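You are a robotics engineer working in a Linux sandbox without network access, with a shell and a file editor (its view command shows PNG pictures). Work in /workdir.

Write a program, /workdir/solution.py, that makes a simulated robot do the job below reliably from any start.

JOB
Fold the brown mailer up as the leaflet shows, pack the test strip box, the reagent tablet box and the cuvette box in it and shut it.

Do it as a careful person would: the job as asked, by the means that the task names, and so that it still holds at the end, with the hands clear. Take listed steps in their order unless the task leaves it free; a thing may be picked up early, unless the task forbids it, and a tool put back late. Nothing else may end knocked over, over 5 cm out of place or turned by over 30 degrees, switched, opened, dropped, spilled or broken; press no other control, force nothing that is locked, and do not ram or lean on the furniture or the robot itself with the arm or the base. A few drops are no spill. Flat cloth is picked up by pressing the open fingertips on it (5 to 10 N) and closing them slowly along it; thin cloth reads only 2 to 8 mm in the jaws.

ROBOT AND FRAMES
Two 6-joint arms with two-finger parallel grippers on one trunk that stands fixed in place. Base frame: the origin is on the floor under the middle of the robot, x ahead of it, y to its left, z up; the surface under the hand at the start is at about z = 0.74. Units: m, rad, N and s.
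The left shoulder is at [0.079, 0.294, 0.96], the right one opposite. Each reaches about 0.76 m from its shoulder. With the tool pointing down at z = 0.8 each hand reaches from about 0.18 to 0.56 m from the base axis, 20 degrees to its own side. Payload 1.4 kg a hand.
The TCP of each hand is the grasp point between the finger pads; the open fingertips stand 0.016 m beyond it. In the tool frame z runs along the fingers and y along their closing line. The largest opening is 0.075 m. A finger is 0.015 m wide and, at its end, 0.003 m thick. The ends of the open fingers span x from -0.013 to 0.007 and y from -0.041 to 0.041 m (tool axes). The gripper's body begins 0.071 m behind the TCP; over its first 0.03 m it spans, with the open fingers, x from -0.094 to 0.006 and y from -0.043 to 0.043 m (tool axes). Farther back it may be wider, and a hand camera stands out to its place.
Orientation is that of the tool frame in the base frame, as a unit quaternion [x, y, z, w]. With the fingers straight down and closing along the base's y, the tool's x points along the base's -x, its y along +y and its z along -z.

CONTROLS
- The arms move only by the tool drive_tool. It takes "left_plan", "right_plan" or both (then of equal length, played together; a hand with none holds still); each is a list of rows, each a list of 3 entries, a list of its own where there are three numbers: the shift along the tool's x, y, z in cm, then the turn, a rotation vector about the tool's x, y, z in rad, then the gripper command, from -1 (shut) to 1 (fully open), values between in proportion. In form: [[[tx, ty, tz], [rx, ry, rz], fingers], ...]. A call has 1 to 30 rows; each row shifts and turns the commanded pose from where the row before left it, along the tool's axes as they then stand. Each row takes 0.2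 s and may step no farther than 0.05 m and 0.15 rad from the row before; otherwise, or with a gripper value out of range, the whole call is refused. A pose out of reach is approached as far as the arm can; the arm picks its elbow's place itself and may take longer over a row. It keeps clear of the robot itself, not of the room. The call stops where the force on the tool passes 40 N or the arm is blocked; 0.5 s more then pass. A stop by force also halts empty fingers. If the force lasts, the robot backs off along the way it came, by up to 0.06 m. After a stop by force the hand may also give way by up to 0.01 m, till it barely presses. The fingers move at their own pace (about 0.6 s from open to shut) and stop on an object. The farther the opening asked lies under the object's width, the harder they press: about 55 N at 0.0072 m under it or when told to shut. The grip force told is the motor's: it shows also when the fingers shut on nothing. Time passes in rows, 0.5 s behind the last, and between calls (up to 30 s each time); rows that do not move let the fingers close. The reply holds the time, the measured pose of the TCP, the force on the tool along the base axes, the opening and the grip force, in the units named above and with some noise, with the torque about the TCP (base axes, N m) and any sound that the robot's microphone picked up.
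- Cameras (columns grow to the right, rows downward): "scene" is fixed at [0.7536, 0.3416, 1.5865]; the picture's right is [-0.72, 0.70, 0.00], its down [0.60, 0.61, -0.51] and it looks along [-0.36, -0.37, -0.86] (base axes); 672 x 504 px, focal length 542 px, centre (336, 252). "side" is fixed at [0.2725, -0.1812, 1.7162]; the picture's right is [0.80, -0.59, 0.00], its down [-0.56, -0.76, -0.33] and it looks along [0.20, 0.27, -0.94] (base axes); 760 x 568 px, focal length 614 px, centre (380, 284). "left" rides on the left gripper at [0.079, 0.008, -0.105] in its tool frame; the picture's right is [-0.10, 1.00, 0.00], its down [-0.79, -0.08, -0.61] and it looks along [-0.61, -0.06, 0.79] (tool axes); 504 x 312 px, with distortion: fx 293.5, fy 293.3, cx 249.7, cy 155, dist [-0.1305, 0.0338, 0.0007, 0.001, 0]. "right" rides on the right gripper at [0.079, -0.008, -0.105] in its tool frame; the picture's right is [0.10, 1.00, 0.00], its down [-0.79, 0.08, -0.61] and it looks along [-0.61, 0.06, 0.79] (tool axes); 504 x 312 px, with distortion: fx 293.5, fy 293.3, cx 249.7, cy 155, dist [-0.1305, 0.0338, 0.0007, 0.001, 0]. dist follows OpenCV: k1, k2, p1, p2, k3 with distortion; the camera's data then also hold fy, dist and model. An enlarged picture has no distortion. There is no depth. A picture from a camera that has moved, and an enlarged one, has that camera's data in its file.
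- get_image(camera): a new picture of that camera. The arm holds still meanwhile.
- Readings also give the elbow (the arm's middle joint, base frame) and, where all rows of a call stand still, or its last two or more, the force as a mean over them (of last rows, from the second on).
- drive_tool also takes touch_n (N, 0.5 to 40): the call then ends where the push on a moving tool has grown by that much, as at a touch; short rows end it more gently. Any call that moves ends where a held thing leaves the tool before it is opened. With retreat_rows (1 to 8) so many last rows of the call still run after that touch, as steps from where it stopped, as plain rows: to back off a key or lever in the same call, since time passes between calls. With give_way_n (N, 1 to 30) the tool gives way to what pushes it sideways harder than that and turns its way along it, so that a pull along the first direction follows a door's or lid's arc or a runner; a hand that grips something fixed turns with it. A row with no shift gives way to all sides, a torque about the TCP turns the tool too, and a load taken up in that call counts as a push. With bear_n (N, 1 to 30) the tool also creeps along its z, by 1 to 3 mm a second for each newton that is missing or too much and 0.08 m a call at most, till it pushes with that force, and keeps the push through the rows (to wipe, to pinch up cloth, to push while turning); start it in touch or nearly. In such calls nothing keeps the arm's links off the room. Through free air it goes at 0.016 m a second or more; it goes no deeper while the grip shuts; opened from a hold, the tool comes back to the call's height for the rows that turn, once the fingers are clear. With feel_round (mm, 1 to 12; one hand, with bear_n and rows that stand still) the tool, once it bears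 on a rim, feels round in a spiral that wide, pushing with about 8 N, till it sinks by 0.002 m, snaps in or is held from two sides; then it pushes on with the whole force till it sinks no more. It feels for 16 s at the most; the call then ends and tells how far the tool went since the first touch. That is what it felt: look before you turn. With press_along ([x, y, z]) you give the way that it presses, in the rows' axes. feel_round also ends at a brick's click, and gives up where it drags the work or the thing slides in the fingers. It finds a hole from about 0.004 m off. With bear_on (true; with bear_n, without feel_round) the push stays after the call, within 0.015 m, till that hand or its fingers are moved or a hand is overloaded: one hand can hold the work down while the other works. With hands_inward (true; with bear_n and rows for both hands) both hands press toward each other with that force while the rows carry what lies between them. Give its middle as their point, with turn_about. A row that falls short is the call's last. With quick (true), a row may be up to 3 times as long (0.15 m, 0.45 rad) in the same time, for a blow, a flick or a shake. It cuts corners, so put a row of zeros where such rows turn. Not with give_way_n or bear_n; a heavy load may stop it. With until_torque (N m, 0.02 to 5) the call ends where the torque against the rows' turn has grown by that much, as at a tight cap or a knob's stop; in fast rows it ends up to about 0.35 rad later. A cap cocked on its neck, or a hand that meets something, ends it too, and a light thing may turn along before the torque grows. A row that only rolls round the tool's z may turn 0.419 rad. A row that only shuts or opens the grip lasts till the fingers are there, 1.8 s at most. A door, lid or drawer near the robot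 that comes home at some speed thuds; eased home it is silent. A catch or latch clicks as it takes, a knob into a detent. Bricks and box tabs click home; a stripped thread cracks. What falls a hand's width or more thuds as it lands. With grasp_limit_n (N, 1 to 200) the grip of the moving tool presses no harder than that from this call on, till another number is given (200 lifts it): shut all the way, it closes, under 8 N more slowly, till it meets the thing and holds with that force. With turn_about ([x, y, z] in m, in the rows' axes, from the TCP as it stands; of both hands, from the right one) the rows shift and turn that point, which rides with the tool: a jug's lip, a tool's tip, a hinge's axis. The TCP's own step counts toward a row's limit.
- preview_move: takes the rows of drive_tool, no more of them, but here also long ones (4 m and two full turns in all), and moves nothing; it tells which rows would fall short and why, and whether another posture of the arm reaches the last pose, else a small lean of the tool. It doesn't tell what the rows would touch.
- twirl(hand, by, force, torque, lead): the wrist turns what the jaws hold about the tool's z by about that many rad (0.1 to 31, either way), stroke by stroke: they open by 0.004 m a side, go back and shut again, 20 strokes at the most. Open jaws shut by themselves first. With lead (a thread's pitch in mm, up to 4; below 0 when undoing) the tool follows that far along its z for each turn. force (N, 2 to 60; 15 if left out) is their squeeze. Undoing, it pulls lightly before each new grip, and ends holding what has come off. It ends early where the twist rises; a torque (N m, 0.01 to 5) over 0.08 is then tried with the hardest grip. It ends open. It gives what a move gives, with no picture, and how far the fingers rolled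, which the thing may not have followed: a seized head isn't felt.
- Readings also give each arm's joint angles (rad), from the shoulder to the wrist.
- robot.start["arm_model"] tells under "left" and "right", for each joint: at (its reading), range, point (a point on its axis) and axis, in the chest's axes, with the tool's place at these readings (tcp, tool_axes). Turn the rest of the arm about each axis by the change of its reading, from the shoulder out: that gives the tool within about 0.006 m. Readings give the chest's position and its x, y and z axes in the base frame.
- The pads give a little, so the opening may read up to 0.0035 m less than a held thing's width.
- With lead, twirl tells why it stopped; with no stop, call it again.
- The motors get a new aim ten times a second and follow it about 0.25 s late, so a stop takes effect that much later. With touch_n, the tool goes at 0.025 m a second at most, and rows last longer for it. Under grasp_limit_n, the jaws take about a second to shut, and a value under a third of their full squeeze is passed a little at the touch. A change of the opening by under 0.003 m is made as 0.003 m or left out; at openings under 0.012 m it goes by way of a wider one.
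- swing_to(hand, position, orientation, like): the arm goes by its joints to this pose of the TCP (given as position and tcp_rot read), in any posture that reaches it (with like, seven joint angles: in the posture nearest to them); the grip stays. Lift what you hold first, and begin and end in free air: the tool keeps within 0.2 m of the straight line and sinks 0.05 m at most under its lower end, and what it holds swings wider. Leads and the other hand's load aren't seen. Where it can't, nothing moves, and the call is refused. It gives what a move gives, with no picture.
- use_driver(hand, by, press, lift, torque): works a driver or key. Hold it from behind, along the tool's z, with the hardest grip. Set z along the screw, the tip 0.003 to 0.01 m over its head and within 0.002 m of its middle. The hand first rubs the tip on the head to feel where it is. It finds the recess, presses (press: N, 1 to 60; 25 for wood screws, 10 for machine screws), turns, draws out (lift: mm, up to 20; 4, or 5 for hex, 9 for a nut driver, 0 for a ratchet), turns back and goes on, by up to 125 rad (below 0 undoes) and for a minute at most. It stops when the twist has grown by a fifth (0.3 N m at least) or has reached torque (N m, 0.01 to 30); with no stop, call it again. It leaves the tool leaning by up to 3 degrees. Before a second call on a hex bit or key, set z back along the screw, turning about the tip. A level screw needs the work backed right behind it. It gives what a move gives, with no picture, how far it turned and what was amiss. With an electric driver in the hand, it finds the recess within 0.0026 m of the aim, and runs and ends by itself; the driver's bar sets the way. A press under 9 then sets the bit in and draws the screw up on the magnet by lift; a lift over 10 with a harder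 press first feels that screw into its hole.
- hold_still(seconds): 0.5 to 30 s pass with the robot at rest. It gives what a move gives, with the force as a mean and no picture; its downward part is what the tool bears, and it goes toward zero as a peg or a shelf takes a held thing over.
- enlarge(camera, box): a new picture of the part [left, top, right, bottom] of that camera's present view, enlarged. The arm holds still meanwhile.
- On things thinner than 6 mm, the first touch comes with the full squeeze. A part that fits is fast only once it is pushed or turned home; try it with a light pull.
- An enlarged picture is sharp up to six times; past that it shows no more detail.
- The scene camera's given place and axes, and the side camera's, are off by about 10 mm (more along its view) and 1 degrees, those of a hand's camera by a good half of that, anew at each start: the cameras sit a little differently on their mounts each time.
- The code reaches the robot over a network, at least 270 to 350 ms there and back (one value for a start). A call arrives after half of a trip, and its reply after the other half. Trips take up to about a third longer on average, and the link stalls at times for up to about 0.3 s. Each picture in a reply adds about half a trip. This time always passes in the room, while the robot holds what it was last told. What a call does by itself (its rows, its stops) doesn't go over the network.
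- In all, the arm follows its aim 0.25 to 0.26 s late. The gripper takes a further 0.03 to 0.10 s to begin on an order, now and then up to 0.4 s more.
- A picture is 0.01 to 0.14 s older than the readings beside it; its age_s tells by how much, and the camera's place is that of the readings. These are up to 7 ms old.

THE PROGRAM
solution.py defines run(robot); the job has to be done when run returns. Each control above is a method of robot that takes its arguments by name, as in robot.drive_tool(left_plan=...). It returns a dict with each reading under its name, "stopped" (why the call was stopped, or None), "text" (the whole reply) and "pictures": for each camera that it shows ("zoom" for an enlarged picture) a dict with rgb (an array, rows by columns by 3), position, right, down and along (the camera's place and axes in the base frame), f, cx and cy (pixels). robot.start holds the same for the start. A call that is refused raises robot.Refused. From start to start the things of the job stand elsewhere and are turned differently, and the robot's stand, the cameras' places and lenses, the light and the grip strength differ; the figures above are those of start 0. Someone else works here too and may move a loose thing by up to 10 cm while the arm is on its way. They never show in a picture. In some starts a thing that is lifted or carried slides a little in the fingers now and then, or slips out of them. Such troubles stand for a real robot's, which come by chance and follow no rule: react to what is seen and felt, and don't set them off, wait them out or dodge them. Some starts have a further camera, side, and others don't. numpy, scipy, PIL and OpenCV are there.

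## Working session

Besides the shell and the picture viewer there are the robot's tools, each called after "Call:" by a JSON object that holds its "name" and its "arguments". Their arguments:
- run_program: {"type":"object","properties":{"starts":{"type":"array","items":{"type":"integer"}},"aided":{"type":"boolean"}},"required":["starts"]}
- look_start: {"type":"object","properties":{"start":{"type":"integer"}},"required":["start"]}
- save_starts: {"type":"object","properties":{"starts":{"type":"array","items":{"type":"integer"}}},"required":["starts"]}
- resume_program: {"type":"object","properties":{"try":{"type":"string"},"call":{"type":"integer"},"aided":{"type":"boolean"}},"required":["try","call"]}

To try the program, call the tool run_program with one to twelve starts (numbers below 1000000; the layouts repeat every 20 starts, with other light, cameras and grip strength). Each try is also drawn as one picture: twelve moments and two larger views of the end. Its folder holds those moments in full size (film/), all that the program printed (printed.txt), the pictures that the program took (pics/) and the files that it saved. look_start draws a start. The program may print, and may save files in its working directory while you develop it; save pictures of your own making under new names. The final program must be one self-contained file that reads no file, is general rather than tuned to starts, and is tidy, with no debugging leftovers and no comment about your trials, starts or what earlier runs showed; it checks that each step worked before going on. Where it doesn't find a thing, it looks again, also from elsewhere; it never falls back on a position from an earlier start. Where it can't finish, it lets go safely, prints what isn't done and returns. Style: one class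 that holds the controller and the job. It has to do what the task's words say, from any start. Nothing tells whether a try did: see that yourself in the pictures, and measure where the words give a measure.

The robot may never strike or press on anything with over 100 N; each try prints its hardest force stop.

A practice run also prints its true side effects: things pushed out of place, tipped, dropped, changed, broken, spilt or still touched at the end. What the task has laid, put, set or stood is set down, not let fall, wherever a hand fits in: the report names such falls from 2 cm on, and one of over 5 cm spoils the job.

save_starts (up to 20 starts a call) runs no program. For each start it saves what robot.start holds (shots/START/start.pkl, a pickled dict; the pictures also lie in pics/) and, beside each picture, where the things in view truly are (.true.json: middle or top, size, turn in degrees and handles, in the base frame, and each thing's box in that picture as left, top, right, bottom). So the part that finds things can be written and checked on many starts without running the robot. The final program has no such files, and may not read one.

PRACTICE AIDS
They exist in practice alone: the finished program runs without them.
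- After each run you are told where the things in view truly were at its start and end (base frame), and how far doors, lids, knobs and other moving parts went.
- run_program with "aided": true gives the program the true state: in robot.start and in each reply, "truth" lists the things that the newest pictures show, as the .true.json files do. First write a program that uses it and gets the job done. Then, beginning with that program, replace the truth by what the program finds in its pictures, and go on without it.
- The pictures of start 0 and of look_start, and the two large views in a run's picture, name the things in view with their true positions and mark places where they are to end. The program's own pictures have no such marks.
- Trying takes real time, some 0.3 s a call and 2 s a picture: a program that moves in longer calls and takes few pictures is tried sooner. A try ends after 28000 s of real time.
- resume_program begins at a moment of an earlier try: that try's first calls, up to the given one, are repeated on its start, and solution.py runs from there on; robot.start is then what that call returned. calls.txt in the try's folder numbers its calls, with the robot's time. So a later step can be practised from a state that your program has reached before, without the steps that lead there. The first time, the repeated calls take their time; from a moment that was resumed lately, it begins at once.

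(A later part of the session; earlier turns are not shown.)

```bash
cd /workdir; wc p1_geom.py p2_vision.py p3_ctrl.py p4_job.py dev.py; cat p4_job.py
```

```text
  228  1711 11273 p1_geom.py
  358  2337 17810 p2_vision.py
  320  1794 16404 p3_ctrl.py
  572  3754 30988 p4_job.py
  103   520  7119 dev.py
 1581 10116 83594 total

    def get_ready(self):
        """Finds the blank, calibrates both arms on it and measures the free table."""
        views = [self.view_of(name, picture) for name, picture in self.robot.start['pictures'].items()]
        for posture in OVERVIEW:
            score, self.place = find_blank(views + self.look_from([posture], place=BASE) + [self.look('scene')])
            if score > 0.3 and self.calibrate():
                self.free_depth = free_depth(self.look_from(OVERVIEW[:2], place=BASE), self.place)
                return
            views = []
        raise Trouble('the flat blank was not found')

    # ---- The small boxes

    def side_of(self, place):
        return 'left' if place[1] > 0 else 'right'

    def in_mailer_frame(self, place):
        return np.r_[(about(Z, -self.place[2]) @ (place - self.place))[:2], place[2] - self.place[2]]

    def rest(self):
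        with contextlib.suppress(Interrupted):
            self.move(**{hand: stance(hand, *WATCH[0]) for hand in HANDS}, place=self.viewpoint())

    def close_look(self, name, place):
        """The place of a box as seen from close above, or None if it is not about there."""
        hand, used = self.side_of(place), 0
        for least in (0.85, 0.78, 0.7):
            stations = (backed(self.box_grip(place, SIDE[hand] * heading, lean, OPEN), 115)
                        for lean in (-17, 0, -33, 15, -45) for heading in (0, -45, 45, -90))
            for station in list(itertools.islice(filter(partial(self.can_reach, hand), stations), used + 1))[-1:]:
                with contextlib.suppress(Interrupted):
                    self.drive(hand, [station] * 2, place=BASE)
            score, seen = next(((score, seen) for score, seen in find_boxes(self.look(hand), name)
                                if score > 0.6 and np.linalg.norm((seen - place)[:2]) < 130), (0, place))
            in_middle = np.linalg.norm((seen - place)[:2]) < 25
            if in_middle and score > least:
                return seen
            place, used = seen, used + in_middle
        return None

    def search(self):
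        """For each box the likely places on the table, the likeliest first."""
        self.rest()
        views = self.look_from(SEARCH, place=BASE)
        self.rest()
        self.free_sides, places = free_sides(views), {}
        for name in BOXES:
            found = [(score, place) for view in views for score, place in find_boxes(view, name)
                     if score > 0.55 and (place[0] < self.free_depth - 15 or abs(place[1]) > 240)]
            places[name] = [place for _, place in distinct(found)]
        return places

    def locate(self, name):
        """Looks for a box where it was last, then all over the table."""
        guesses = [self.boxes[name]] if name in self.boxes else []
        for _ in range(3):
            for guess in guesses[:4]:
                place = self.close_look(name, guess)
                if place is not None:
                    self.boxes[name] = place
                    return place
            found = self.search()
            self.boxes = {**{key: places[0] for key, places in found.items() if places}, **self.boxes}
            guesses = found[name]
        raise Trouble(f'the {name} was not found')

    def box_grip(self, place, heading, lean, opening=0, lift=0):
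        """The station that holds a box across its width, with the wrist leaning along its length."""
        yaw = about(Z, heading)
        return np.array([*place[:2], 6 + lift]) + yaw @ U * lean / 4, yaw @ attitude(0, lean, 0), opening

    def grips(self, hand, place, leans):
        """The headings and leans at which a hand can take a box."""
        heading = (place[2] + 90) % 180 - 90
        return [(turned, lean) for lean in leans for turned in (heading, heading - np.copysign(180, heading))
                if all(self.can_reach(hand, self.box_grip(place, turned, lean, lift=lift)) for lift in (0, 70))]

    def pick_up(self, hand, name, heading, lean):
        place, width = self.boxes[name], BOXES[name][1]
        self.drive(hand, [self.box_grip(place, heading, lean, width + 24, lift) for lift in (70, 25, 0)],
                   place=BASE, step=25)
        self.drive(hand, [self.box_grip(place, heading, lean)] * 6, place=BASE, grasp_limit_n=16)
        if abs(self.gap(hand) - width) > 5:
            raise Interrupted(f'the {name} was missed')

    def carry(self, hand, name, way, place):
        """Carries a box along these stations and sets it down at the last."""
        try:
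            self.drive(hand, way, place=place, step=25)
        finally:
            self.boxes[name] = np.r_[self.pose(hand, BASE)[0][:2], 0]
        width = self.gap(hand)
        if width < BOXES[name][1] - 6:
            raise Interrupted(f'the {name} slipped out')
        loose = (*way[-1][:2], width + 6)
        self.drive(hand, [loose] * 3 + [shifted(loose, 25 * Z), shifted(loose, [-5, 0, 90])], place=place,
                   step=25, grasp_limit_n=200)

    def slide_nearer(self, name):
        """Slides a box that cannot be gripped where it lies toward the middle of the hand's reach."""
        place = self.boxes[name]
        hand, top = self.side_of(place), np.r_[place[:2], BOXES[name][2] - 1]
        way = np.r_[430 - place[0], SIDE[hand] * 330 - place[1], 0]
        way *= min(1, 100 / np.linalg.norm(way))
        for heading, lean in itertools.product((-90, 0), (0, -20, 15, -35, 28, -50)):
            tool = attitude(SIDE[hand] * heading, lean, 0)
            if all(self.can_reach(hand, (tip, tool)) for tip in (top, top + 45 * Z, top + way)):
                self.drive(hand, [(top + z * Z, tool, 0) for z in (45, 6, 1)], place=BASE, step=25)
                self.drive(hand, [(tip, tool, 0, -6 * Z) for tip in (top, top + way, top + way)]
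                           + [(top + way + z * Z, tool, 0) for z in (3, 45)], place=BASE, step=12)
                self.boxes[name] = place + way
                return
        raise Trouble(f'the {name} is out of reach')

    def park(self, name, tried=0):
        """Moves a box to a free spot at the side of the table, with its length along x."""
        place = self.boxes[name]
        hand = self.side_of(place)
        others = [other[:2] for key, other in self.boxes.items() if key != name]
        spots = [np.array([x, SIDE[hand] * PARKED, 0]) for x in (380, 490, 430, 350, 460, 520, 335, 550)]
        leans = np.roll((-17, 0, -33, 15), -(tried // 2))
        plans = ((grip, spot) for grip in self.grips(hand, place, leans) for spot in spots
                 if all(np.linalg.norm(spot[:2] - other) > 92 for other in others)
                 and (0, grip[1]) in self.grips(hand, spot, grip[1:]))
        grip, spot = next(plans, (None, None))
        if not grip:
            return self.slide_nearer(name)
        self.pick_up(hand, name, *grip)
        self.carry(hand, name, [self.box_grip(place, *grip, lift=30), self.box_grip(spot, 0, grip[1], lift=30),
                                self.box_grip(spot, 0, grip[1], lift=6), self.box_grip(spot, 0, grip[1])], BASE)

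    def clear_work_area(self):
        """Makes sure that no box lies where the blank or the hands will pass."""
        for name in BOXES:
            for tried in range(7):
                if abs(self.locate(name)[1]) > PARKED - 35:
                    break
                try:
                    self.park(name, tried)
                except Interrupted:
                    self.let_go()
            else:
                raise Trouble(f'the {name} could not be moved aside')
        self.rest()

    def put_in(self, name, slot, tries):
        place = self.locate(name)
        hand = self.side_of(place)
        grip = next(iter(self.grips(hand, place, [-33])), None)
        if next(tries) == 3 or not grip:
            return self.park(name)
        self.pick_up(hand, name, *grip)
        rot, tilt = frame_of(self.place)[0], about(U, slot / 6)

        def over(v, lift, tilted=np.eye(3)):
            tip, tool, _ = self.box_grip((4, v), 0, -33, lift=lift)
            return rot @ tip + [*self.place[:2], 0], rot @ tilted @ tool, 0

        beside = SIDE[hand] * 200
        self.carry(hand, name, [self.box_grip(place, *grip, lift=30), over(beside, 30), over(beside * 0.8, 88),
                                *(over(slot, lift + abs(slot) / 18, tilt) for lift in (85, 30, 12, CARD))], BASE)

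    def is_packed(self, name):
        u, v, _ = self.in_mailer_frame(self.boxes[name])
        return abs(u) < 60 and abs(v) < 130 and max(share_inside(view, name, self.place) for view in self.views) > 0.35

    # ---- The front and back walls

    def drag(self, goal, u, v):
        """Slides the mailer to goal under the fingertips, which press on it at u and at v on each side."""
        count = int(max(np.linalg.norm((goal - self.place)[:2]) / 10, abs(goal[2] - self.place[2]) / 4)) + 2
        ways, ends = {}, {}
        for hand, k in SIDE.items():
            path = [about(Z, place[2]) @ [u, k * v, 2] + [place[0], place[1], 0]
                    for place in np.linspace(self.place, goal, count)]
            tool = about(Z, (self.place[2] + goal[2]) / 2) @ attitude(k * 60, -6, k * 10)
            push = 12 * (0.35 * (path[-1] - path[0]) / (np.linalg.norm(path[-1] - path[0]) + 1) - Z)
            ways[hand] = ([(path[0] + z * Z, tool, 0) for z in (60, 6, 1)] + [(path[0], tool, 0, -12 * Z)]
                          + [(tip, tool, 0, push) for tip in path])
            ends[hand] = ways[hand][-1]
        self.move(**ways, place=BASE)
        short = {hand: (ends[hand][0] - self.pose(hand, BASE)[0]) * [1, 1, 0] for hand in HANDS}
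        self.move(**{hand: [(tip + 1.5 * short[hand], tool, 0, push)] * 2 + [(tip, tool, 0, -12 * Z)]
                     + [(tip + z * Z, tool, 0) for z in (2, 50)] for hand, (tip, tool, _, push) in ends.items()},
                  place=BASE)
        self.place = goal

    def bring_to(self, least, most):
        """Sets the mailer straight in front of the robot, with its middle between these x."""
        def there():
            (x, y, yaw), slack = self.place, next(slacks)
            return least - slack < x < most + slack and abs(y) < 15 + slack and abs(yaw) < 4.5 + slack

        slacks, spot = iter((0, 0, 1, 2, 4, 6)), (80, 120) if self.folds['back'] < 5 else (-10, 135)
        self.attempt(partial(self.drag, np.array([max(most - 8, (least + most) / 2), 0, 0]), *spot), there, tries=5)

    def prise(self, wall, squeezes):
        """Lifts a flat wall a little: one finger holds its crease down, the other takes its edge up."""
        outward = U if wall == 'back' else -U

        def lever(angle, span=56, press=32, share=0.0, opening=0):
            rot, shift = panel_frames({wall: angle})[wall]
            tool = rot @ turn(np.cross(Z, outward) * 3 / span) @ attitude(-90)
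            across, force = closing_line(tool, rot @ outward), -press * Z
            edge = rot @ ((115.5 if opening else 112.5) * outward + 104 * V) + shift
            return (edge - 1.2 * Z - across * span / 2, tool, opening,
                    np.r_[force, np.cross(across * span * (share - 0.5), force)])

        down, up = self.holder(0, 0, attitude(0, 0, -38), 24)
        ready = lever(0, 64, 0, opening=64)
        self.move([shifted(ready, 40 * Z), shifted(ready, 12 * Z)], down[0])
        self.move(right=down[:-1])
        self.drive('left', [shifted(ready, 4 * Z), shifted(ready, 1.5 * Z), lever(0, 64, share=0.35, opening=64)], step=5)
        self.drive('left', [lever(0, 57, share=0.25)] * 6, grasp_limit_n=next(squeezes))
        for angle in (5, 10, 15, 20, 26, 32, 38, 38, 38, 26, 15):
            if self.gap('left') < 48:
                raise Interrupted(f'the {wall} wall slipped from the finger')
            self.drive('left', lever(angle), spin=4)
        loose = lever(15, 62, 0, opening=self.gap('left') + 7)
        self.move([(*lever(15)[:2], loose[2], -20 * Z)] * 2 + [loose], down[-1], grasp_limit_n=200)
        self.drive('left', [backed(loose, distance) for distance in (6, 12, 18, 25, 50)])  # it may stick in the slit
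        self.move(right=up)

    def holder(self, u, v, tool, press, pull=0):
        """The stations that bring shut fingertips down to hold the card, and those that lift them."""
        on = (np.array([u, v, 2.0]), tool, 0)
        return ([backed(on, 50), shifted(on, 6 * Z), shifted(on, Z), (*on, -press / 2 * Z), (*on, [pull, 0, -press])],
                [shifted(on, 2 * Z), shifted(on, 10 * Z), backed(on, 50)])

    def lift_back(self):
        """Takes the lid's left wing between the open fingers and swings the back wall half up."""
        def fork(angle, push=0, out=0):
            tool, rot = about(-V, 15 + angle / 4) @ attitude(0, 0, 60), about(-V, angle)
            edge = [54, 138.5 + out, CARD / 2] + rot @ [131, 0, -CARD / 2]
            return (edge + 16 * tool[:, 2] - 6 * tool[:, 0] + 15 * closing_line(tool, Z), tool, 30,
                    push * rot @ [0, -0.4, 1])

        down, up = self.holder(-5, -30, attitude(90, -20, -30), 20)
        start = self.folds['back'] - 2.5
        self.move(stance('left', (140, 190, 90), (-45, 0, 30), 30), down[0])
        self.move(fork(start, out=35), down)
        self.move(fork(start), step=15)
        self.move([fork(angle, 2.2) for angle in np.linspace(start + 9, 110, 10)], step=20)
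        self.wait(4)
        self.move([fork(angle) for angle in (95, 80, 65, 55)] + [fork(55, out=60)], step=20)
        self.move(right=up)

    def overfold_front(self):
        """Pushes the front wall so far over that it springs back to upright."""
        def stick(angle, push=0, off=0, over=10):
            tool = attitude(np.interp(angle, [90, 140], [90, 125]), -18, -25)
            radius, over = np.interp(angle, [90, 115], [60, 50]), np.interp(angle, [90, 120], [over, 0])
            tip = [-54, -28, CARD / 2] + about(V, angle) @ [-radius, 0, -CARD / 2]
            return tip + over * tool[:, 2] - (4 + off) * U, tool, 0, push * about(V, max(angle, 45)) @ Z

        down, up = self.holder(30, -26, attitude(-90, 8, 30), 26, -3)
        start = self.folds['front']
        self.move(down[0], shifted(stick(start, off=8), 50 * Z))
        self.move(down, stick(start, off=8))
        self.move(right=[stick(start, 3)] * 3, step=8)
        self.move(right=[stick(angle, 7.5) for angle in (20, 30, 45, 60, 72) if angle > start], step=8)
        for push in (7.5, 9.5, 11.5):  # the finger may go deeper only once the wall is steep
            if self.pose('right')[0][0] < -82:
                self.move(right=[stick(72, push, over=9)] * 2)
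        self.move(right=[stick(angle, 6 if angle < 125 else 7.5, over=18)
                         for angle in (78, 90, 105, 120, 130, 140, 146, 150, 150)], step=8)
        self.wait(6)
        self.move(right=[stick(angle) for angle in (130, 110, 90)] + [stick(75, off=5), backed(stick(75, off=5), 60)],
< truncated lines 276-294 >
...gle, 70, 0, 20, 0, 7) for angle in (143, 147, 147)], step=5)
        self.wait(6)
        self.move([stick(135, 85, 0, 20), stick(125, 140, 0, 20), stick(110, 195, 0, 20), stick(95, 220, -20, 30, 20),
                   stick(80, 220, -30, 35, 15), stick(80, 220, -30, 35, -25)], step=25)
        self.move(stance('left', (40, 170, 260), (-45, -10, 30)), up)

    def raise_wall(self, wall, span, action, least, outcome, tries=3):
        """Sets the mailer within this span of x and works on a wall till it stands at least so steep."""
        def lift():
            self.bring_to(*span)
            action()
        self.attempt(lift, lambda: self.folds[wall] > least, outcome, tries=tries)

    # ---- The ears and the side walls

    def vise(self, hand, opening=0, press=0, wall=None, tilt=0):
        """The station of a hand that pinches the front wall; tilt raises the mailer's far side so much."""
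        k = SIDE[hand]
        bend = about(V, (self.folds['front'] if wall is None else wall) - 90)
        tip = [-54, k * 54, CARD / 2] + bend @ (32 * Z)
        pivot = k * (98 if self.folds[hand + ' outer'] > 45 else 228) * V
        roll = about(U, -k * np.degrees(tilt / (abs(pivot[1]) + 228)))
        return roll @ (tip - pivot) + pivot, roll @ bend @ attitude(-k * 90, 0, k * 36), opening, -press * Z

    @contextlib.contextmanager
    def front_wall_held(self, hand):
        wide = self.vise(hand, 36)
        self.drive(hand, [backed(wide, 70), backed(wide, 35), wide])
        self.drive(hand, [self.vise(hand)] * 4)
        if not self.pinches_card(hand):
            raise Interrupted('the front wall was missed')
        self.drive(hand, [self.vise(hand, wall=88, press=press) for press in (5, 14)])
        self.folds['front'] = 88
        yield
        loose = self.vise(hand, 30, wall=87)
        self.drive(hand, [self.vise(hand, wall=88), loose, loose, backed(loose, 80)])

    @contextlib.contextmanager
    def lid_held(self, hand, wall=90, press=0):
        """Pinches the lid from the side, over its wing, and holds it in line with the back wall."""
        def jaws(opening, angle=wall, press=0):
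            bend = about(V, 90 - angle)
            tip, tool = stance(hand, (0, 72, 117), (-90, 0, 70))[:2]
            return [54, 0, CARD / 2] + bend @ tip, bend @ tool, opening, -press * Z

        found = self.folds['back'] + self.folds['lid'] / 2
        wide = jaws(40, found)
        self.drive(hand, [shifted(backed(wide, 110), [-40, 0, 20]), backed(wide, 100), backed(wide, 40), wide])
        self.drive(hand, [jaws(0, found)] * 4)
        if not self.pinches_card(hand):
            raise Interrupted('the lid was missed')
        self.drive(hand, jaws(0, press=press))
        self.folds['lid'] = 0
        yield
        self.drive(hand, [jaws(0)] + [jaws(24)] * 3 + [backed(jaws(24), 100)])

    def fold_ear(self, hand, wall):
        name = f'{hand} {wall} ear'
        u, angles = (88, (80, -30, 33)) if wall == 'back' else (-88, (72, 2, 30))
        tool = stance(hand, 0, angles)[1]

        def stick(angle, off=5, push=0):
            tip, inward = on_panel(name, [u, SIDE[hand] * 133, -off], {**self.folds, name: angle})
            return tip, tool, 0, push * inward

        start = min(self.folds[name], 40)
        behind = stick(start, 26)
        self.drive(hand, [backed(behind, 90), backed(behind, 40), behind])
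        self.drive(hand, [stick(angle, push=2.8) for angle in np.linspace(start, 142, 12)], step=12)
        self.wait(5)
        self.drive(hand, [stick(angle) for angle in (120, 100, 80, 62)] + [backed(stick(62), 90)], step=20)

    def fold_in(self, hand, wall):
        """Folds an ear in while the other hand keeps the ear's wall from giving way."""
        def fold():
            with self.lid_held(other, 87, 4) if wall == 'back' else self.front_wall_held(other):
                self.fold_ear(hand, wall)

        name, other = f'{hand} {wall} ear', OTHER[hand]
        self.attempt(fold, lambda: self.folds[name] >= 55, {name: 86})

    def nudge_back_wall(self, hand):
        """Pushes the back wall upright from behind, so that its ear lies low."""
        def stick(u, v, z, push=0):
            return stance(hand, (u, v, z), (0, 0, 58), 0, -push * U)

        self.drive(hand, [stick(60, 200, 90), stick(92, 150, 50), stick(92, 80, 38)])
        self.drive(hand, [stick(66, 80, 40, 2), stick(60, 80, 40, 5), stick(60, 80, 40, 5)], step=10)
        self.drive(hand, [stick(80, 80, 40), stick(80, 170, 60)])

    def astride(self, hand, v, z, opening=0, press=0, lean=0):
        return stance(hand, (-6, v, z), (0, -28, lean), opening, -press * Z)

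    def roll_over(self, hand):
        """Stands a side wall up and rolls its inner wall over the ears, ending astride of both."""
        k, other, way = SIDE[hand], OTHER[hand], []
        for v, z, lean_u, lean_v, opening, push_v, push_z in SIDE_ROLL:
            tool = about(U, -k * lean_v) @ attitude(0, lean_u, 0)
            way.append(([-6, k * v, z] + k * tool[:, 1] * opening / 2, tool, opening, [0, k * push_v, push_z]))
        if not self.side_is_up(other):
            self.nudge_back_wall(hand)
        if self.folds[hand + ' outer'] < 15:
            self.move(**{hand: [shifted(way[0], [0, k * 45, 62]), shifted(way[0], [0, k * 45, 2])],
                         other: [self.vise(other, wall=90), self.vise(other, wall=92, tilt=40)]})
        else:
            self.drive(hand, [shifted(way[0], [0, k * 45, 62]), shifted(way[0], [0, k * 45, 2])])
        self.drive(hand, way[0])
        self.drive(other, [self.vise(other, wall=90), self.vise(other, wall=91, press=15)], step=5)
        self.drive(hand, way[1:6], step=15)
        for part in (way[6:8], way[8:10], way[10:12], way[12:]):
            self.drive(hand, part, step=10)

    def snap_in(self, hand):
        """Squeezes the inner wall against the outer one, then draws it down till its tabs click home."""
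        astride = partial(self.astride, hand)
        self.drive(hand, [astride(86, 22, 32)] * 2)
        for squeeze, lean in ((18, 0), (22, 3), (26, 6), (31, 8), (37, 10), (45, 10)):
            self.drive(hand, [astride(93, 23, lean=lean)] * 6, grasp_limit_n=squeeze)
            if self.gap(hand) < 11 + 0.4 * lean:
                break
        else:
            raise Interrupted('the inner wall would not go in')
        for z, press in ((23, 0), (22, 10), (20, 16), (17, 20), (14, 22), (11, 22)):
            if self.clicks < 2:
                self.drive(hand, [astride(94, z, 0, press)] * 2)
        self.drive(hand, [astride(94, self.pose(hand)[0][2] + 2)] * 2)
        self.drive(hand, [astride(94, 14, 20)] * 2, grasp_limit_n=200)
        self.drive(hand, backed(astride(95, 10, 22), 100))

    def side_is_up(self, hand):
        return self.folds[hand + ' outer'] > 75  # by itself it would spring half open

    def fold_side(self, hand):
        def fold():
            with self.front_wall_held(OTHER[hand]):
                self.survey(hands=[hand])
                if self.side_is_up(hand):
                    self.drive(hand, [backed(self.astride(hand, 90, 22, 36), distance) for distance in (90, 0)])
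                else:
                    self.clicks = 0
                    self.roll_over(hand)
                self.snap_in(hand)
            self.folds.update({f'{hand} back ear': 90, f'{hand} front ear': 90, 'back': 90})

        self.clicks = 0
        locked, sprung = ({f'{hand} {part}': angle for part, angle in zip(('outer', 'top', 'inner'), angles)}
                          for angles in ((90, 80, 99), (51, 54, 40)))
        self.attempt(fold, lambda: self.side_is_up(hand) and self.clicks > 0, locked, sprung)
        self.folds.update(locked)

    # ---- The lid

    def fold_flap(self, hand):
        def stick(angle, off=5, push=0):
            tip, inward = on_panel('flap', [263, 0, -off], {**self.folds, 'flap': angle})
            lean = np.interp(angle, [0, 90, 130], [-5, -20, -35])
            return tip - 5 * U, stance(hand, 0, (-90, lean, 45))[1], 0, push * inward

        start = np.clip(self.folds['flap'] - 10, 0, 30)
        behind = stick(start, 25)
        self.drive(hand, [shifted(behind, [-30, SIDE[hand] * 120, 30]), backed(behind, 45), behind])
        self.sweep(hand, partial(stick, push=5.5), start, 110, self.rider(OTHER[hand], [54, 0, 167]))
        self.wait(5)
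        self.drive(hand, [stick(angle) for angle in (97, 80, 63, 47)] + [backed(stick(47), 90)], step=20)
        self.drive(hand, stance(hand, (20, 210, 200), (0, 0, 48)))

    def fold_wing(self, hand, top):
        name = hand + ' wing'

        def stick(angle, off=5, push=0):
            tip, inward = on_panel(name, [163, SIDE[hand] * 124, -off], {**self.folds, name: angle})
            lean = np.interp(angle, [0, 60, 150], [10, 0, -14])
            return tip, stance(hand, 0, (78, lean, 50))[1], 0, push * inward

        start = min(self.folds[name], 40)
        behind, drift = stick(start, 22), self.rider(OTHER[hand], [54, SIDE[hand] * 87, 110])
        self.drive(hand, [backed(behind, 110), backed(behind, 45), behind])
        self.drive(hand, [stick(angle, push=4.5) for angle in np.linspace(start, top - 25, 11)], step=12)
        self.sweep(hand, partial(stick, push=4), top - 25, top, drift)
        self.wait(5)
        self.drive(hand, [stick(angle) for angle in (120, 100, 80, 62)] + [backed(stick(62), 90)], step=20)

    def fold_flap_and_right_wing(self):
        with self.lid_held('left'):
            if self.folds['flap'] < 45:
                self.fold_flap('right')
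                self.survey({'flap': 64}, hands=['right'])
            if self.folds['right wing'] < 60:
                self.fold_wing('right', 155)

    def fold_left_wing(self):
        with self.front_wall_held('right'):
            self.survey(hands=['left'])
            self.fold_wing('left', 160)

    def shut(self):
        """Brings the lid down in the open fingers, tucks the flap in and presses the lid home."""
        def cradle(lid, flap, along, lean, push_u=0, push_z=0, slack=0):
            folds, tool = {'back': 90, 'lid': lid, 'flap': flap}, attitude(90, lean, -25)
            across, on_flap = closing_line(tool, U), on_panel('flap', [220 + along, 15, 0], folds)[0]
            corner, inward = on_panel('lid', [220, 0, 0], folds)
            opening = (corner - on_flap) @ inward / (across @ inward) + slack
            return on_flap + across * opening / 2 + 2.5 * Z, tool, opening, [push_u, 0, push_z]

        def presser(lid, lean, push_u=0):
            tool, tip = attitude(90, lean, -25), on_panel('lid', [190, 15, -1], {'back': 90, 'lid': lid})[0]
            return tip - 19 * closing_line(tool, U) + 2.5 * Z, tool, 38, [push_u, 0, -6]

        def backstop(u=60, v=15, z=42, push=0):
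            return stance('left', (u, v, z), (0, 0, 58), 0, -push * U)

        first = cradle(0, 100, 22, -4, 0, -7, 5)
        self.move([backstop(70, 230, 90), backstop(95, 150, 50), backstop(85), backstop(65)],
                  [([-40, -110, 230], *first[1:3]), shifted(first, [0, -10, 40]), shifted(first, 22 * Z)])
        for station in (first, *(cradle(lid, max(101 - lid, 74), 22, -4, push_u, push_z) for lid, push_u, push_z in (
                (5, -1.5, -8), (12, -1.5, -7), (20, -1, -5.5), (30, -0.8, -4), (40, -0.5, -3.5)))):
            with contextlib.suppress(Slipped):
                self.move(right=station, step=5)
        self.move(backstop(push=0.5))
        self.guide('right', [cradle(*tuck) for tuck in TUCK])
        for press in ((74, -22, 2), (80, -8), (86, 3), (90, 8), (92.5, 9)):
            with contextlib.suppress(Slipped):
                self.move(right=[presser(*press)] * 2, step=4)
        self.wait(6)
        last = presser(92, 9)
        self.move([backstop(90, 60, 45), backstop(90, 220, 100)],
                  [shifted(last, 8 * Z), shifted(last, [-30, -120, 100])], step=15)
        self.wait(3)
        self.folds.update({'left wing': 90, 'right wing': 90, 'flap': 85})

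    # ---- The job

    def steps(self):
        """The job's steps in their order, each with what it does."""
        def farthest():
            return min(362, self.free_depth - 292)

        def prise(wall):
            most = farthest() if wall == 'back' else 366
            self.raise_wall(wall, (most - 29, most), partial(self.prise, wall, itertools.cycle((25, 21, 27))), 8,
                            {'back': 14, 'floor': 13} if wall == 'back' else {'front': 14}, 6)

        def lift_back():
            self.raise_wall('back', (farthest() - 37, farthest() + 8), self.lift_back, 40,
                            {'back': 51, 'floor': 0, 'left wing': 10})

        def until(action, least, outcome):
            return partial(self.attempt, action, lambda: all(self.folds[name] > least[name] for name in least), outcome)

        yield 'find the mailer', self.get_ready
        yield 'make room for folding', self.clear_work_area
        yield 'prise the back wall up', partial(prise, 'back')
        yield 'lift the back wall', lift_back
        yield 'prise the front wall up', partial(prise, 'front')
        yield 'fold the front wall', partial(self.raise_wall, 'front', (386, 402), self.overfold_front, 75,
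                                             {'front': 88, 'left front ear': -12, 'right front ear': -12})
        yield 'fold the back wall', until(self.overfold_back, {'back': 74},
                                          {'back': 87, 'front': 72, 'left back ear': -12, 'right back ear': -12})
        for wall in ('front', 'back'):
            for hand in HANDS:
                yield f'fold the {hand} {wall} ear in', partial(self.fold_in, hand, wall)
        for hand in HANDS:
            yield f'roll the {hand} wall', partial(self.fold_side, hand)
        for name, slot in zip(BOXES, (53, 0, -53)):
            yield f'pack the {name}', partial(self.attempt, partial(self.put_in, name, slot, itertools.count()),
                                              partial(self.is_packed, name), tries=6)
        yield 'fold the flap and the right wing', until(self.fold_flap_and_right_wing, {'flap': 45, 'right wing': 60},
                                                        {'flap': 64, 'right wing': 88})
        yield 'fold the left wing', until(self.fold_left_wing, {'left wing': 60}, {'left wing': 88})
        yield 'shut the lid', until(self.shut, {'lid': 82}, {'lid': 90})

    def do_job(self):
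        steps = list(self.steps())
        for number, (text, step) in enumerate(steps):
            try:
                step()
            except (Trouble, self.robot.Refused) as trouble:
                self.let_go()
                print(f'Could not {text}: {trouble}. Not done:', ', '.join(text for text, _ in steps[number:]))
                return
        print('The mailer is folded, packed and shut.')


def run(robot):
    MailerPacker(robot).do_job()
```

```bash
cd /workdir; sed -n 270,298p p4_job.py; cat p3_ctrl.py
```

```text
                  step=15)
        self.move(up)

    def overfold_back(self):
        """Draws the back wall and the lid so far over that they spring back to upright."""
        def stick(angle, radius, lean_u, lean_v, over=0, push=0, off=0):
            tool, rot = attitude(-90, lean_u, lean_v), about(-V, angle)
            return ([54, -20, CARD / 2] + rot @ [radius, 0, -CARD / 2] + over * tool[:, 2]
                    + (4 + off) * closing_line(tool, U), tool, 0, push * rot[:, 2])

        down, up = self.holder(0, -150, attitude(0, 0, -30), 20)
        start = self.folds['back']
        self.move(stance('left', (60, 120, 250), (-90, -35, 40), 0), stance('right', (-20, 190, 100), (0, 0, 30), 0))
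        self.move(stick(start, 220, -35, 40, -20, off=12), down[0])
        self.move(stick(start, 220, -35, 40, 25, off=12), down)
        self.move([stick(angle, 220, -32, 37, 25, 1) for angle in np.linspace(start + 3, 88, 3)], step=20)
        self.move([stick(100, 220, -15, 25, 25, 1.4), stick(112, 195, 0, 20, 0, 1.5), stick(125, 140, 0, 20, 0, 2.1),
                   stick(135, 85, 0, 20, 0, 3.5)], step=15)
        self.move([stick(angle, 70, 0, 20, 0, 7) for angle in (143, 147, 147)], step=5)
        self.wait(6)
        self.move([stick(135, 85, 0, 20), stick(125, 140, 0, 20), stick(110, 195, 0, 20), stick(95, 220, -20, 30, 20),
                   stick(80, 220, -30, 35, 15), stick(80, 220, -30, 35, -25)], step=25)
        self.move(stance('left', (40, 170, 260), (-45, -10, 30)), up)

    def raise_wall(self, wall, span, action, least, outcome, tries=3):
        """Sets the mailer within this span of x and works on a wall till it stands at least so steep."""
        def lift():
            self.bring_to(*span)
            action()


class Trouble(Exception):
    """A step of the job could not be done."""


class Interrupted(Trouble):
    """A move did not go as planned; the step can be tried again."""


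class Slipped(Interrupted):
    """What the fingers pressed on has slid out of them."""


class MailerPacker:
    """The controller of both arms, and the job."""

    def __init__(self, robot):
        self.robot = robot
        self.reading = robot.start
        chest = np.array(robot.start['chest position'])
        self.arms = {hand: nominal_arm(robot.start['arm_model'][hand], chest) for hand in HANDS}
        self.errors = {hand: USUAL_ERRORS.copy() for hand in HANDS}
        self.aim = {hand: self.read_pose(hand) for hand in HANDS}
        self.opening = {hand: self.gap(hand) for hand in HANDS}
        self.place = None
        self.folds = dict.fromkeys(PANELS, 0.0)
        self.free_depth = None
        self.free_sides = -SURE_WIDTH, SURE_WIDTH
        self.boxes = {}
        self.views = []
        self.clicks = 0

    # ---- Where the hands are

    def read_pose(self, hand):
        return (np.array(self.reading[hand + '_position']) * 1000,
                Rotation.from_quat(self.reading[hand + '_tcp_rot']).as_matrix())

    def gap(self, hand):
        return self.reading[hand + '_finger_gap'] * 1000

    def joints(self, hand):
        coarse = np.array(self.reading[hand + '_joint angles'])[JOINTS]
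        return solve_joints(lambda q: chain(self.arms[hand], q), *self.read_pose(hand), coarse)[0]

    def pose(self, hand, place=None):
        """Where the middle between the fingertips truly is, and the attitude, in the mailer's frame."""
        tcp, tool = true_chain(self.arms[hand], self.joints(hand), self.errors[hand])[:2]
        rot, origin = frame_of(self.place if place is None else place)
        return rot.T @ (tcp + TIP * tool[:, 2] - origin), rot.T @ tool

    # ---- Moving

    def command_for(self, hand, tip, tool, push, joints, place):
        """The pose to command so that the fingertips stand at tip and exert push."""
        arm, errors = self.arms[hand], self.errors[hand]
        rot, origin = frame_of(place)
        tip, tool = rot @ tip + origin, rot @ tool
        joints = solve_joints(lambda q: true_chain(arm, q, errors), tip - TIP * tool[:, 2], tool, joints)[0]
        points, axes = true_chain(arm, joints, errors)[2:]
        give = (np.cross(axes, tip - points) @ (rot @ push[:3]) + axes @ (rot @ push[3:])) / JOINT_STIFFNESS
        return chain(arm, joints + give)[:2]

    def wrist_stop(self, hand):
        return WRIST_STOP - max(self.errors[hand][3], 0)

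    def can_reach(self, hand, station):
        """Whether a hand can take a station over the table, clear of the robot and of what stands around."""
        arm, (tip, tool) = self.arms[hand], station[:2]
        joints, miss = solve_joints(lambda q: true_chain(arm, q, self.errors[hand]),
                                    tip + TABLE * Z - TIP * tool[:, 2], tool, self.joints(hand))
        margin = np.minimum(joints - arm['range'][:, 0], arm['range'][:, 1] - joints).min()
        x, y, z = (tip + HAND_CORNERS @ tool.T).T
        hits = (x < ROBOT_FRONT) & (z < 200) | (x > self.free_depth + 20) & (np.abs(y) < 280)
        hits |= (y < self.free_sides[0] - 5) | (y > self.free_sides[1] + 5)
        hits |= np.hypot(x - arm['points'][1, 0], y - arm['points'][1, 1]) < 80
        return (miss < 1 and margin > 0.06 and joints[2] > ELBOW_STOP and joints[3] < self.wrist_stop(hand)
                and not hits.any())

    def move(self, left=None, right=None, step=45, spin=8, place=None, **options):
        """Drives each hand through its stations, both in step with each other.

        A station is (tip, attitude[, opening[, push]]). step and spin limit a row, in mm and degrees.
        """
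        place = self.place if place is None else place
        ways = {hand: [] if way is None else way if isinstance(way, list) else [way]
                for hand, way in zip(HANDS, (left, right))}
        joints, rows = {hand: self.joints(hand) for hand in HANDS}, {hand: [] for hand in HANDS}
        for k in range(max(map(len, ways.values()))):
            ends, moving = dict(self.aim), [hand for hand in HANDS if k < len(ways[hand])]
            for hand in moving:
                tip, tool, opening, push = (*ways[hand][k], None, None)[:4]
                push = np.r_[[] if push is None else push, np.zeros(6)][:6]
                ends[hand] = self.command_for(hand, np.array(tip, float), tool, push, joints[hand], place)
                self.opening[hand] = self.opening[hand] if opening is None else opening
            for poses in list(rows_between(self.aim, ends, step, spin)):
                for hand in moving:
                    poses[hand], joints[hand] = within_limits(self.arms[hand], *poses[hand], joints[hand],
                                                              self.wrist_stop(hand))
                for aim in list(rows_between(self.aim, poses, 46, 8.4)):
                    for hand, (tcp, tool) in self.aim.items():
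                        rows[hand].append([(tool.T @ (aim[hand][0] - tcp) / 10).tolist(),
                                           turn_vector(tool.T @ aim[hand][1]).tolist(),
                                           float(np.clip(2 * self.opening[hand] / OPEN - 1, -1, 1))])
                    self.aim = aim
        for k in range(0, len(rows['left']), 30):
            self.reading = self.robot.drive_tool(left_plan=rows['left'][k:k + 30],
                                                 right_plan=rows['right'][k:k + 30], **options)
            self.clicks += self.reading['text'].count('click')
            if self.reading['stopped'] or 'out of reach' in self.reading['text']:
                reason = self.reading['stopped'] or 'a pose was out of reach'
                self.settle()
                raise (Slipped if 'left the tool' in reason else Interrupted)(reason)

    def drive(self, hand, way, **options):
        self.move(**{hand: way}, **options)

    def sweep(self, hand, stick, start, end, drift):
        """Pushes a panel round its crease, which shifts by drift(), from the angle start to end.

        stick(angle) gives the station. The finger is kept on its arc, a little ahead of where it has got to.
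        """
        angles = np.arange(start - 20, end + 20)
        arc = np.array([stick(angle)[0] for angle in angles])
        reached, offset = start, np.zeros(3)
        for _ in range(int(end - start) // 10 + 3):
            tip, tool, opening, push = stick(min(reached + 14, end))
            self.drive(hand, (tip + drift() + offset, tool, opening, push), step=8)
            misses = arc + drift() - self.pose(hand)[0]
            nearest = np.linalg.norm(misses, axis=1).argmin()
            offset += 0.7 * misses[nearest] + push * (angles[nearest] < reached + 5)
            offset *= min(1, 22 / np.linalg.norm(offset))
            reached = max(reached, angles[nearest])
            if reached >= end:
                return

    def guide(self, hand, stations):
        """Takes a hand through its stations, making up for how far its load pushes it off each."""
        offset = np.zeros(3)
        for tip, tool, opening, push in stations:
            for _ in range(3):
                with contextlib.suppress(Slipped):
                    self.drive(hand, [(tip + offset, tool, opening, push)] * 2, step=5)
                miss = tip - self.pose(hand)[0]
                offset = tool @ np.clip(tool.T @ (offset + 0.7 * miss), [-20, -20, -5], [20, 20, 4])
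                if np.linalg.norm(miss) < 3:
                    break

    def rider(self, hand, point):
        """A function that tells how far a point that rides with this hand has gone since now."""
        tip, tool = self.pose(hand)
        arm = tool.T @ (np.array(point) - tip)

        def drift():
            tip_now, tool_now = self.pose(hand)
            return tip_now + tool_now @ arm - point
        return drift

    def wait(self, seconds):
        self.reading = self.robot.hold_still(seconds=seconds)

    def settle(self):
        """Sets the commanded poses anew where the hands stand; stops and long rows of steps blur them."""
        for hand in HANDS:
            tcp, tool = self.aim[hand] = self.read_pose(hand)
            with contextlib.suppress(self.robot.Refused):
                self.reading = self.robot.swing_to(hand=hand, position=(tcp / 1000).tolist(),
                                                   orientation=Rotation.from_matrix(tool).as_quat().tolist(),
                                                   like=self.reading[hand + '_joint angles'])

    def pinches_card(self, hand):
        return 0.5 < self.gap(hand) < 7

    def let_go(self):
        """Opens the grips and draws the hands back along their fingers, one that steadies the card last."""
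        for hand in sorted(HANDS, key=self.pinches_card):
            gap = self.gap(hand)
            here = (*self.pose(hand, BASE), 26 if self.pinches_card(hand) else 0 if gap < 1 else max(gap + 8, 56))
            with contextlib.suppress(Interrupted):
                self.drive(hand, [here] * 4 + [backed(here, np.clip(170 - here[0][2], 0, 100))], place=BASE,
                           step=20, grasp_limit_n=200)

    def attempt(self, action, done, *outcomes, tries=3):
        """Repeats an action till a look shows its result. outcomes are the folds that it may leave."""
        reason = 'it did not take'
        for _ in range(tries):
            if done():
                return
            try:
                action()
            except Interrupted as trouble:
                reason = str(trouble)
                self.let_go()
            self.survey(*outcomes)
        if not done():
            raise Trouble(reason)

    # ---- Seeing

    def view_of(self, name, picture):
        """A picture with its camera's true pose and the maps that the fits use."""
        view = {key: picture[key] for key in ('rgb', 'f', 'fy', 'cx', 'cy', 'dist') if key in picture}
        view['rot'] = Rotation.from_matrix([picture['right'], picture['down'], picture['along']]).as_matrix()
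        view['eye'] = np.array(picture['position']) * 1000
        view['brown'] = brownness(view['rgb'])
        view['hidden'] = np.zeros(view['brown'].shape, np.uint8)
        view['depth'] = 900.0
        if name in HANDS:
            tcp, tool = self.read_pose(name)
            view.update(depth=145.0, joints=self.joints(name),
                        mount=(view['rot'] @ tool, tool.T @ (view['eye'] - tcp)))
            view['rot'], view['eye'] = self.hand_camera(name, view, self.errors[name])
            view['hidden'] = own_fingers(view['rgb']).astype(np.uint8)
            view['brown'][view['hidden'] > 0] = 0
        return view

    def hand_camera(self, hand, view, errors):
        tcp, tool = true_chain(self.arms[hand], view['joints'], errors)[:2]
        return view['mount'][0] @ turn(-errors[12:15]) @ tool.T, tcp + tool @ (view['mount'][1] + errors[15:])

    def look(self, name):
        """A picture, taken again if the arm was still swinging."""
        for _ in range(3):
            view = self.view_of(name, self.robot.get_image(camera=name)['pictures'][name])
            if name not in HANDS or np.linalg.norm(view['mount'][1] - CAMERA * [1, SIDE[name], 1]) < 2.5:
                break
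            self.wait(1)
        return view

    def look_from(self, postures, hands=HANDS, place=None):
        """Pictures by the hands' cameras from these postures."""
        views = []
        for posture in postures:
            with contextlib.suppress(Interrupted):
                self.move(**{hand: [stance(hand, *posture, OPEN)] * 2 for hand in hands}, place=place)
            views += [self.look(hand) for hand in hands]
        return views

    def solve_errors(self, shots):
        """Finds both arms' errors and the blank's place from hand pictures fitted to the flat blank."""
        start, ends = self.place.copy(), {}
        for hand in HANDS:
            views = [view for name, view, _, _ in shots if name == hand]
            light = np.percentile([view['rgb'].max(2) for view in views], 70, axis=0).astype(np.float32)
            rot, eye = views[0]['mount']
            ends[hand] = views[0], [fingertip_pixel(light, guess)
                                    for guess in to_pixels(views[0], (FINGER_ENDS - eye) @ rot.T)]

        def state(z):
            return ({hand: USUAL_ERRORS + ERROR_SPREAD * z[18 * k:][:18] for k, hand in enumerate(HANDS)},
                    start + z[36:] * [30, 30, 5])

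        def misses(z):
            errors, place = state(z)
            true_rot, true_origin = frame_of(place)
            out = [z]
            for hand, view, (seen_rot, seen_origin), weight in shots:
                back = seen_rot @ true_rot.T
                rot, eye = self.hand_camera(hand, view, errors[hand])
                rot, eye = rot @ back.T, back @ (eye - true_origin) + seen_origin
                out.append(weight @ np.r_[turn_vector(view['rot'] @ rot.T),
                                          view['rot'] @ (eye + view['depth'] * rot[2] - view['eye'])
                                          - view['depth'] * Z])
            for hand, (view, pixels) in ends.items():
                rot, eye = view['mount'][0] @ turn(-errors[hand][12:15]), view['mount'][1] + errors[hand][15:]
                out.append(2 * (to_pixels(view, (FINGER_ENDS - eye) @ rot.T) - pixels).ravel())
            return np.concatenate(out)

        result = least_squares(misses, np.zeros(39), loss='soft_l1', f_scale=2, max_nfev=15)
        self.errors, self.place = state(result.x)
        return result.cost / len(shots)

    def calibrate(self):
        """Looks at the flat blank from several postures to learn where the hands truly are."""
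        level = np.array([np.clip(self.place[0], 340, 380), self.place[1], 0])
        shots = []
        for posture in CALIBRATION:
            for hand, view in zip(HANDS, self.look_from([posture], place=level)):
                place = rough_fit([view], self.place, {})[0]
                fit = fit_mailer([view], place, {}, [1e-3] * 3, camera_doubt=(4.5, 15), reach=24)
                if fit and fit['count'] > 70:
                    spread = 2 * fit['spread'][3:, 3:] + np.diag([np.radians(0.1) ** 2] * 3 + [0.16] * 3)
                    shots.append((hand, fit['views'][0], frame_of(place),
                                  np.linalg.cholesky(np.linalg.inv(spread)).T))
        return (all(sum(shot[0] == hand for shot in shots) >= 4 for hand in HANDS)
                and self.solve_errors(shots) < 12)

    def viewpoint(self):
        return np.clip(self.place, [300, -30, -10], [430, 30, 10])

    def survey(self, *outcomes, hands=HANDS):
        """Looks at the mailer to find its place and folds, which are as before or near one of the outcomes."""
        for postures, place in ((WATCH, self.viewpoint()), (SEARCH[:2], BASE)):
            self.views = self.look_from(postures, hands, place)
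            if hands == HANDS:
                self.settle()
            if self.estimate(self.views, outcomes):
                return
        raise Interrupted('the mailer is not where it was')

    def estimate(self, views, outcomes):
        views = [against_table(view, self.free_depth) for view in views]
        creases = [name for name in PANELS if any(name in outcome for outcome in outcomes)]
        doubts = {name: 2 for name in ('front', 'back', 'lid')} | {name: 8 for name in creases}
        start = self.place
        for _ in range(4):
            place, folds = max((rough_fit(views, start, {**self.folds, **outcome}, creases)
                                for outcome in (*outcomes, {})), key=lambda state: covered_card(views, *state))
            fit = fit_mailer(views, place, folds, [5, 5, 2], doubts, reach=10)
            if not fit or fit['count'] < 0.3 * fit['expected']:
                start = wide_fit(views, start, self.folds)
            elif np.linalg.norm((fit['place'] - start)[:2]) > 25:
                start = fit['place']
            else:
                self.place, self.folds = fit['place'], fit['folds']
                self.folds['floor'] *= self.folds['back'] < 28  # a raised lid no longer weighs the blank over
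                return True
        return False
```

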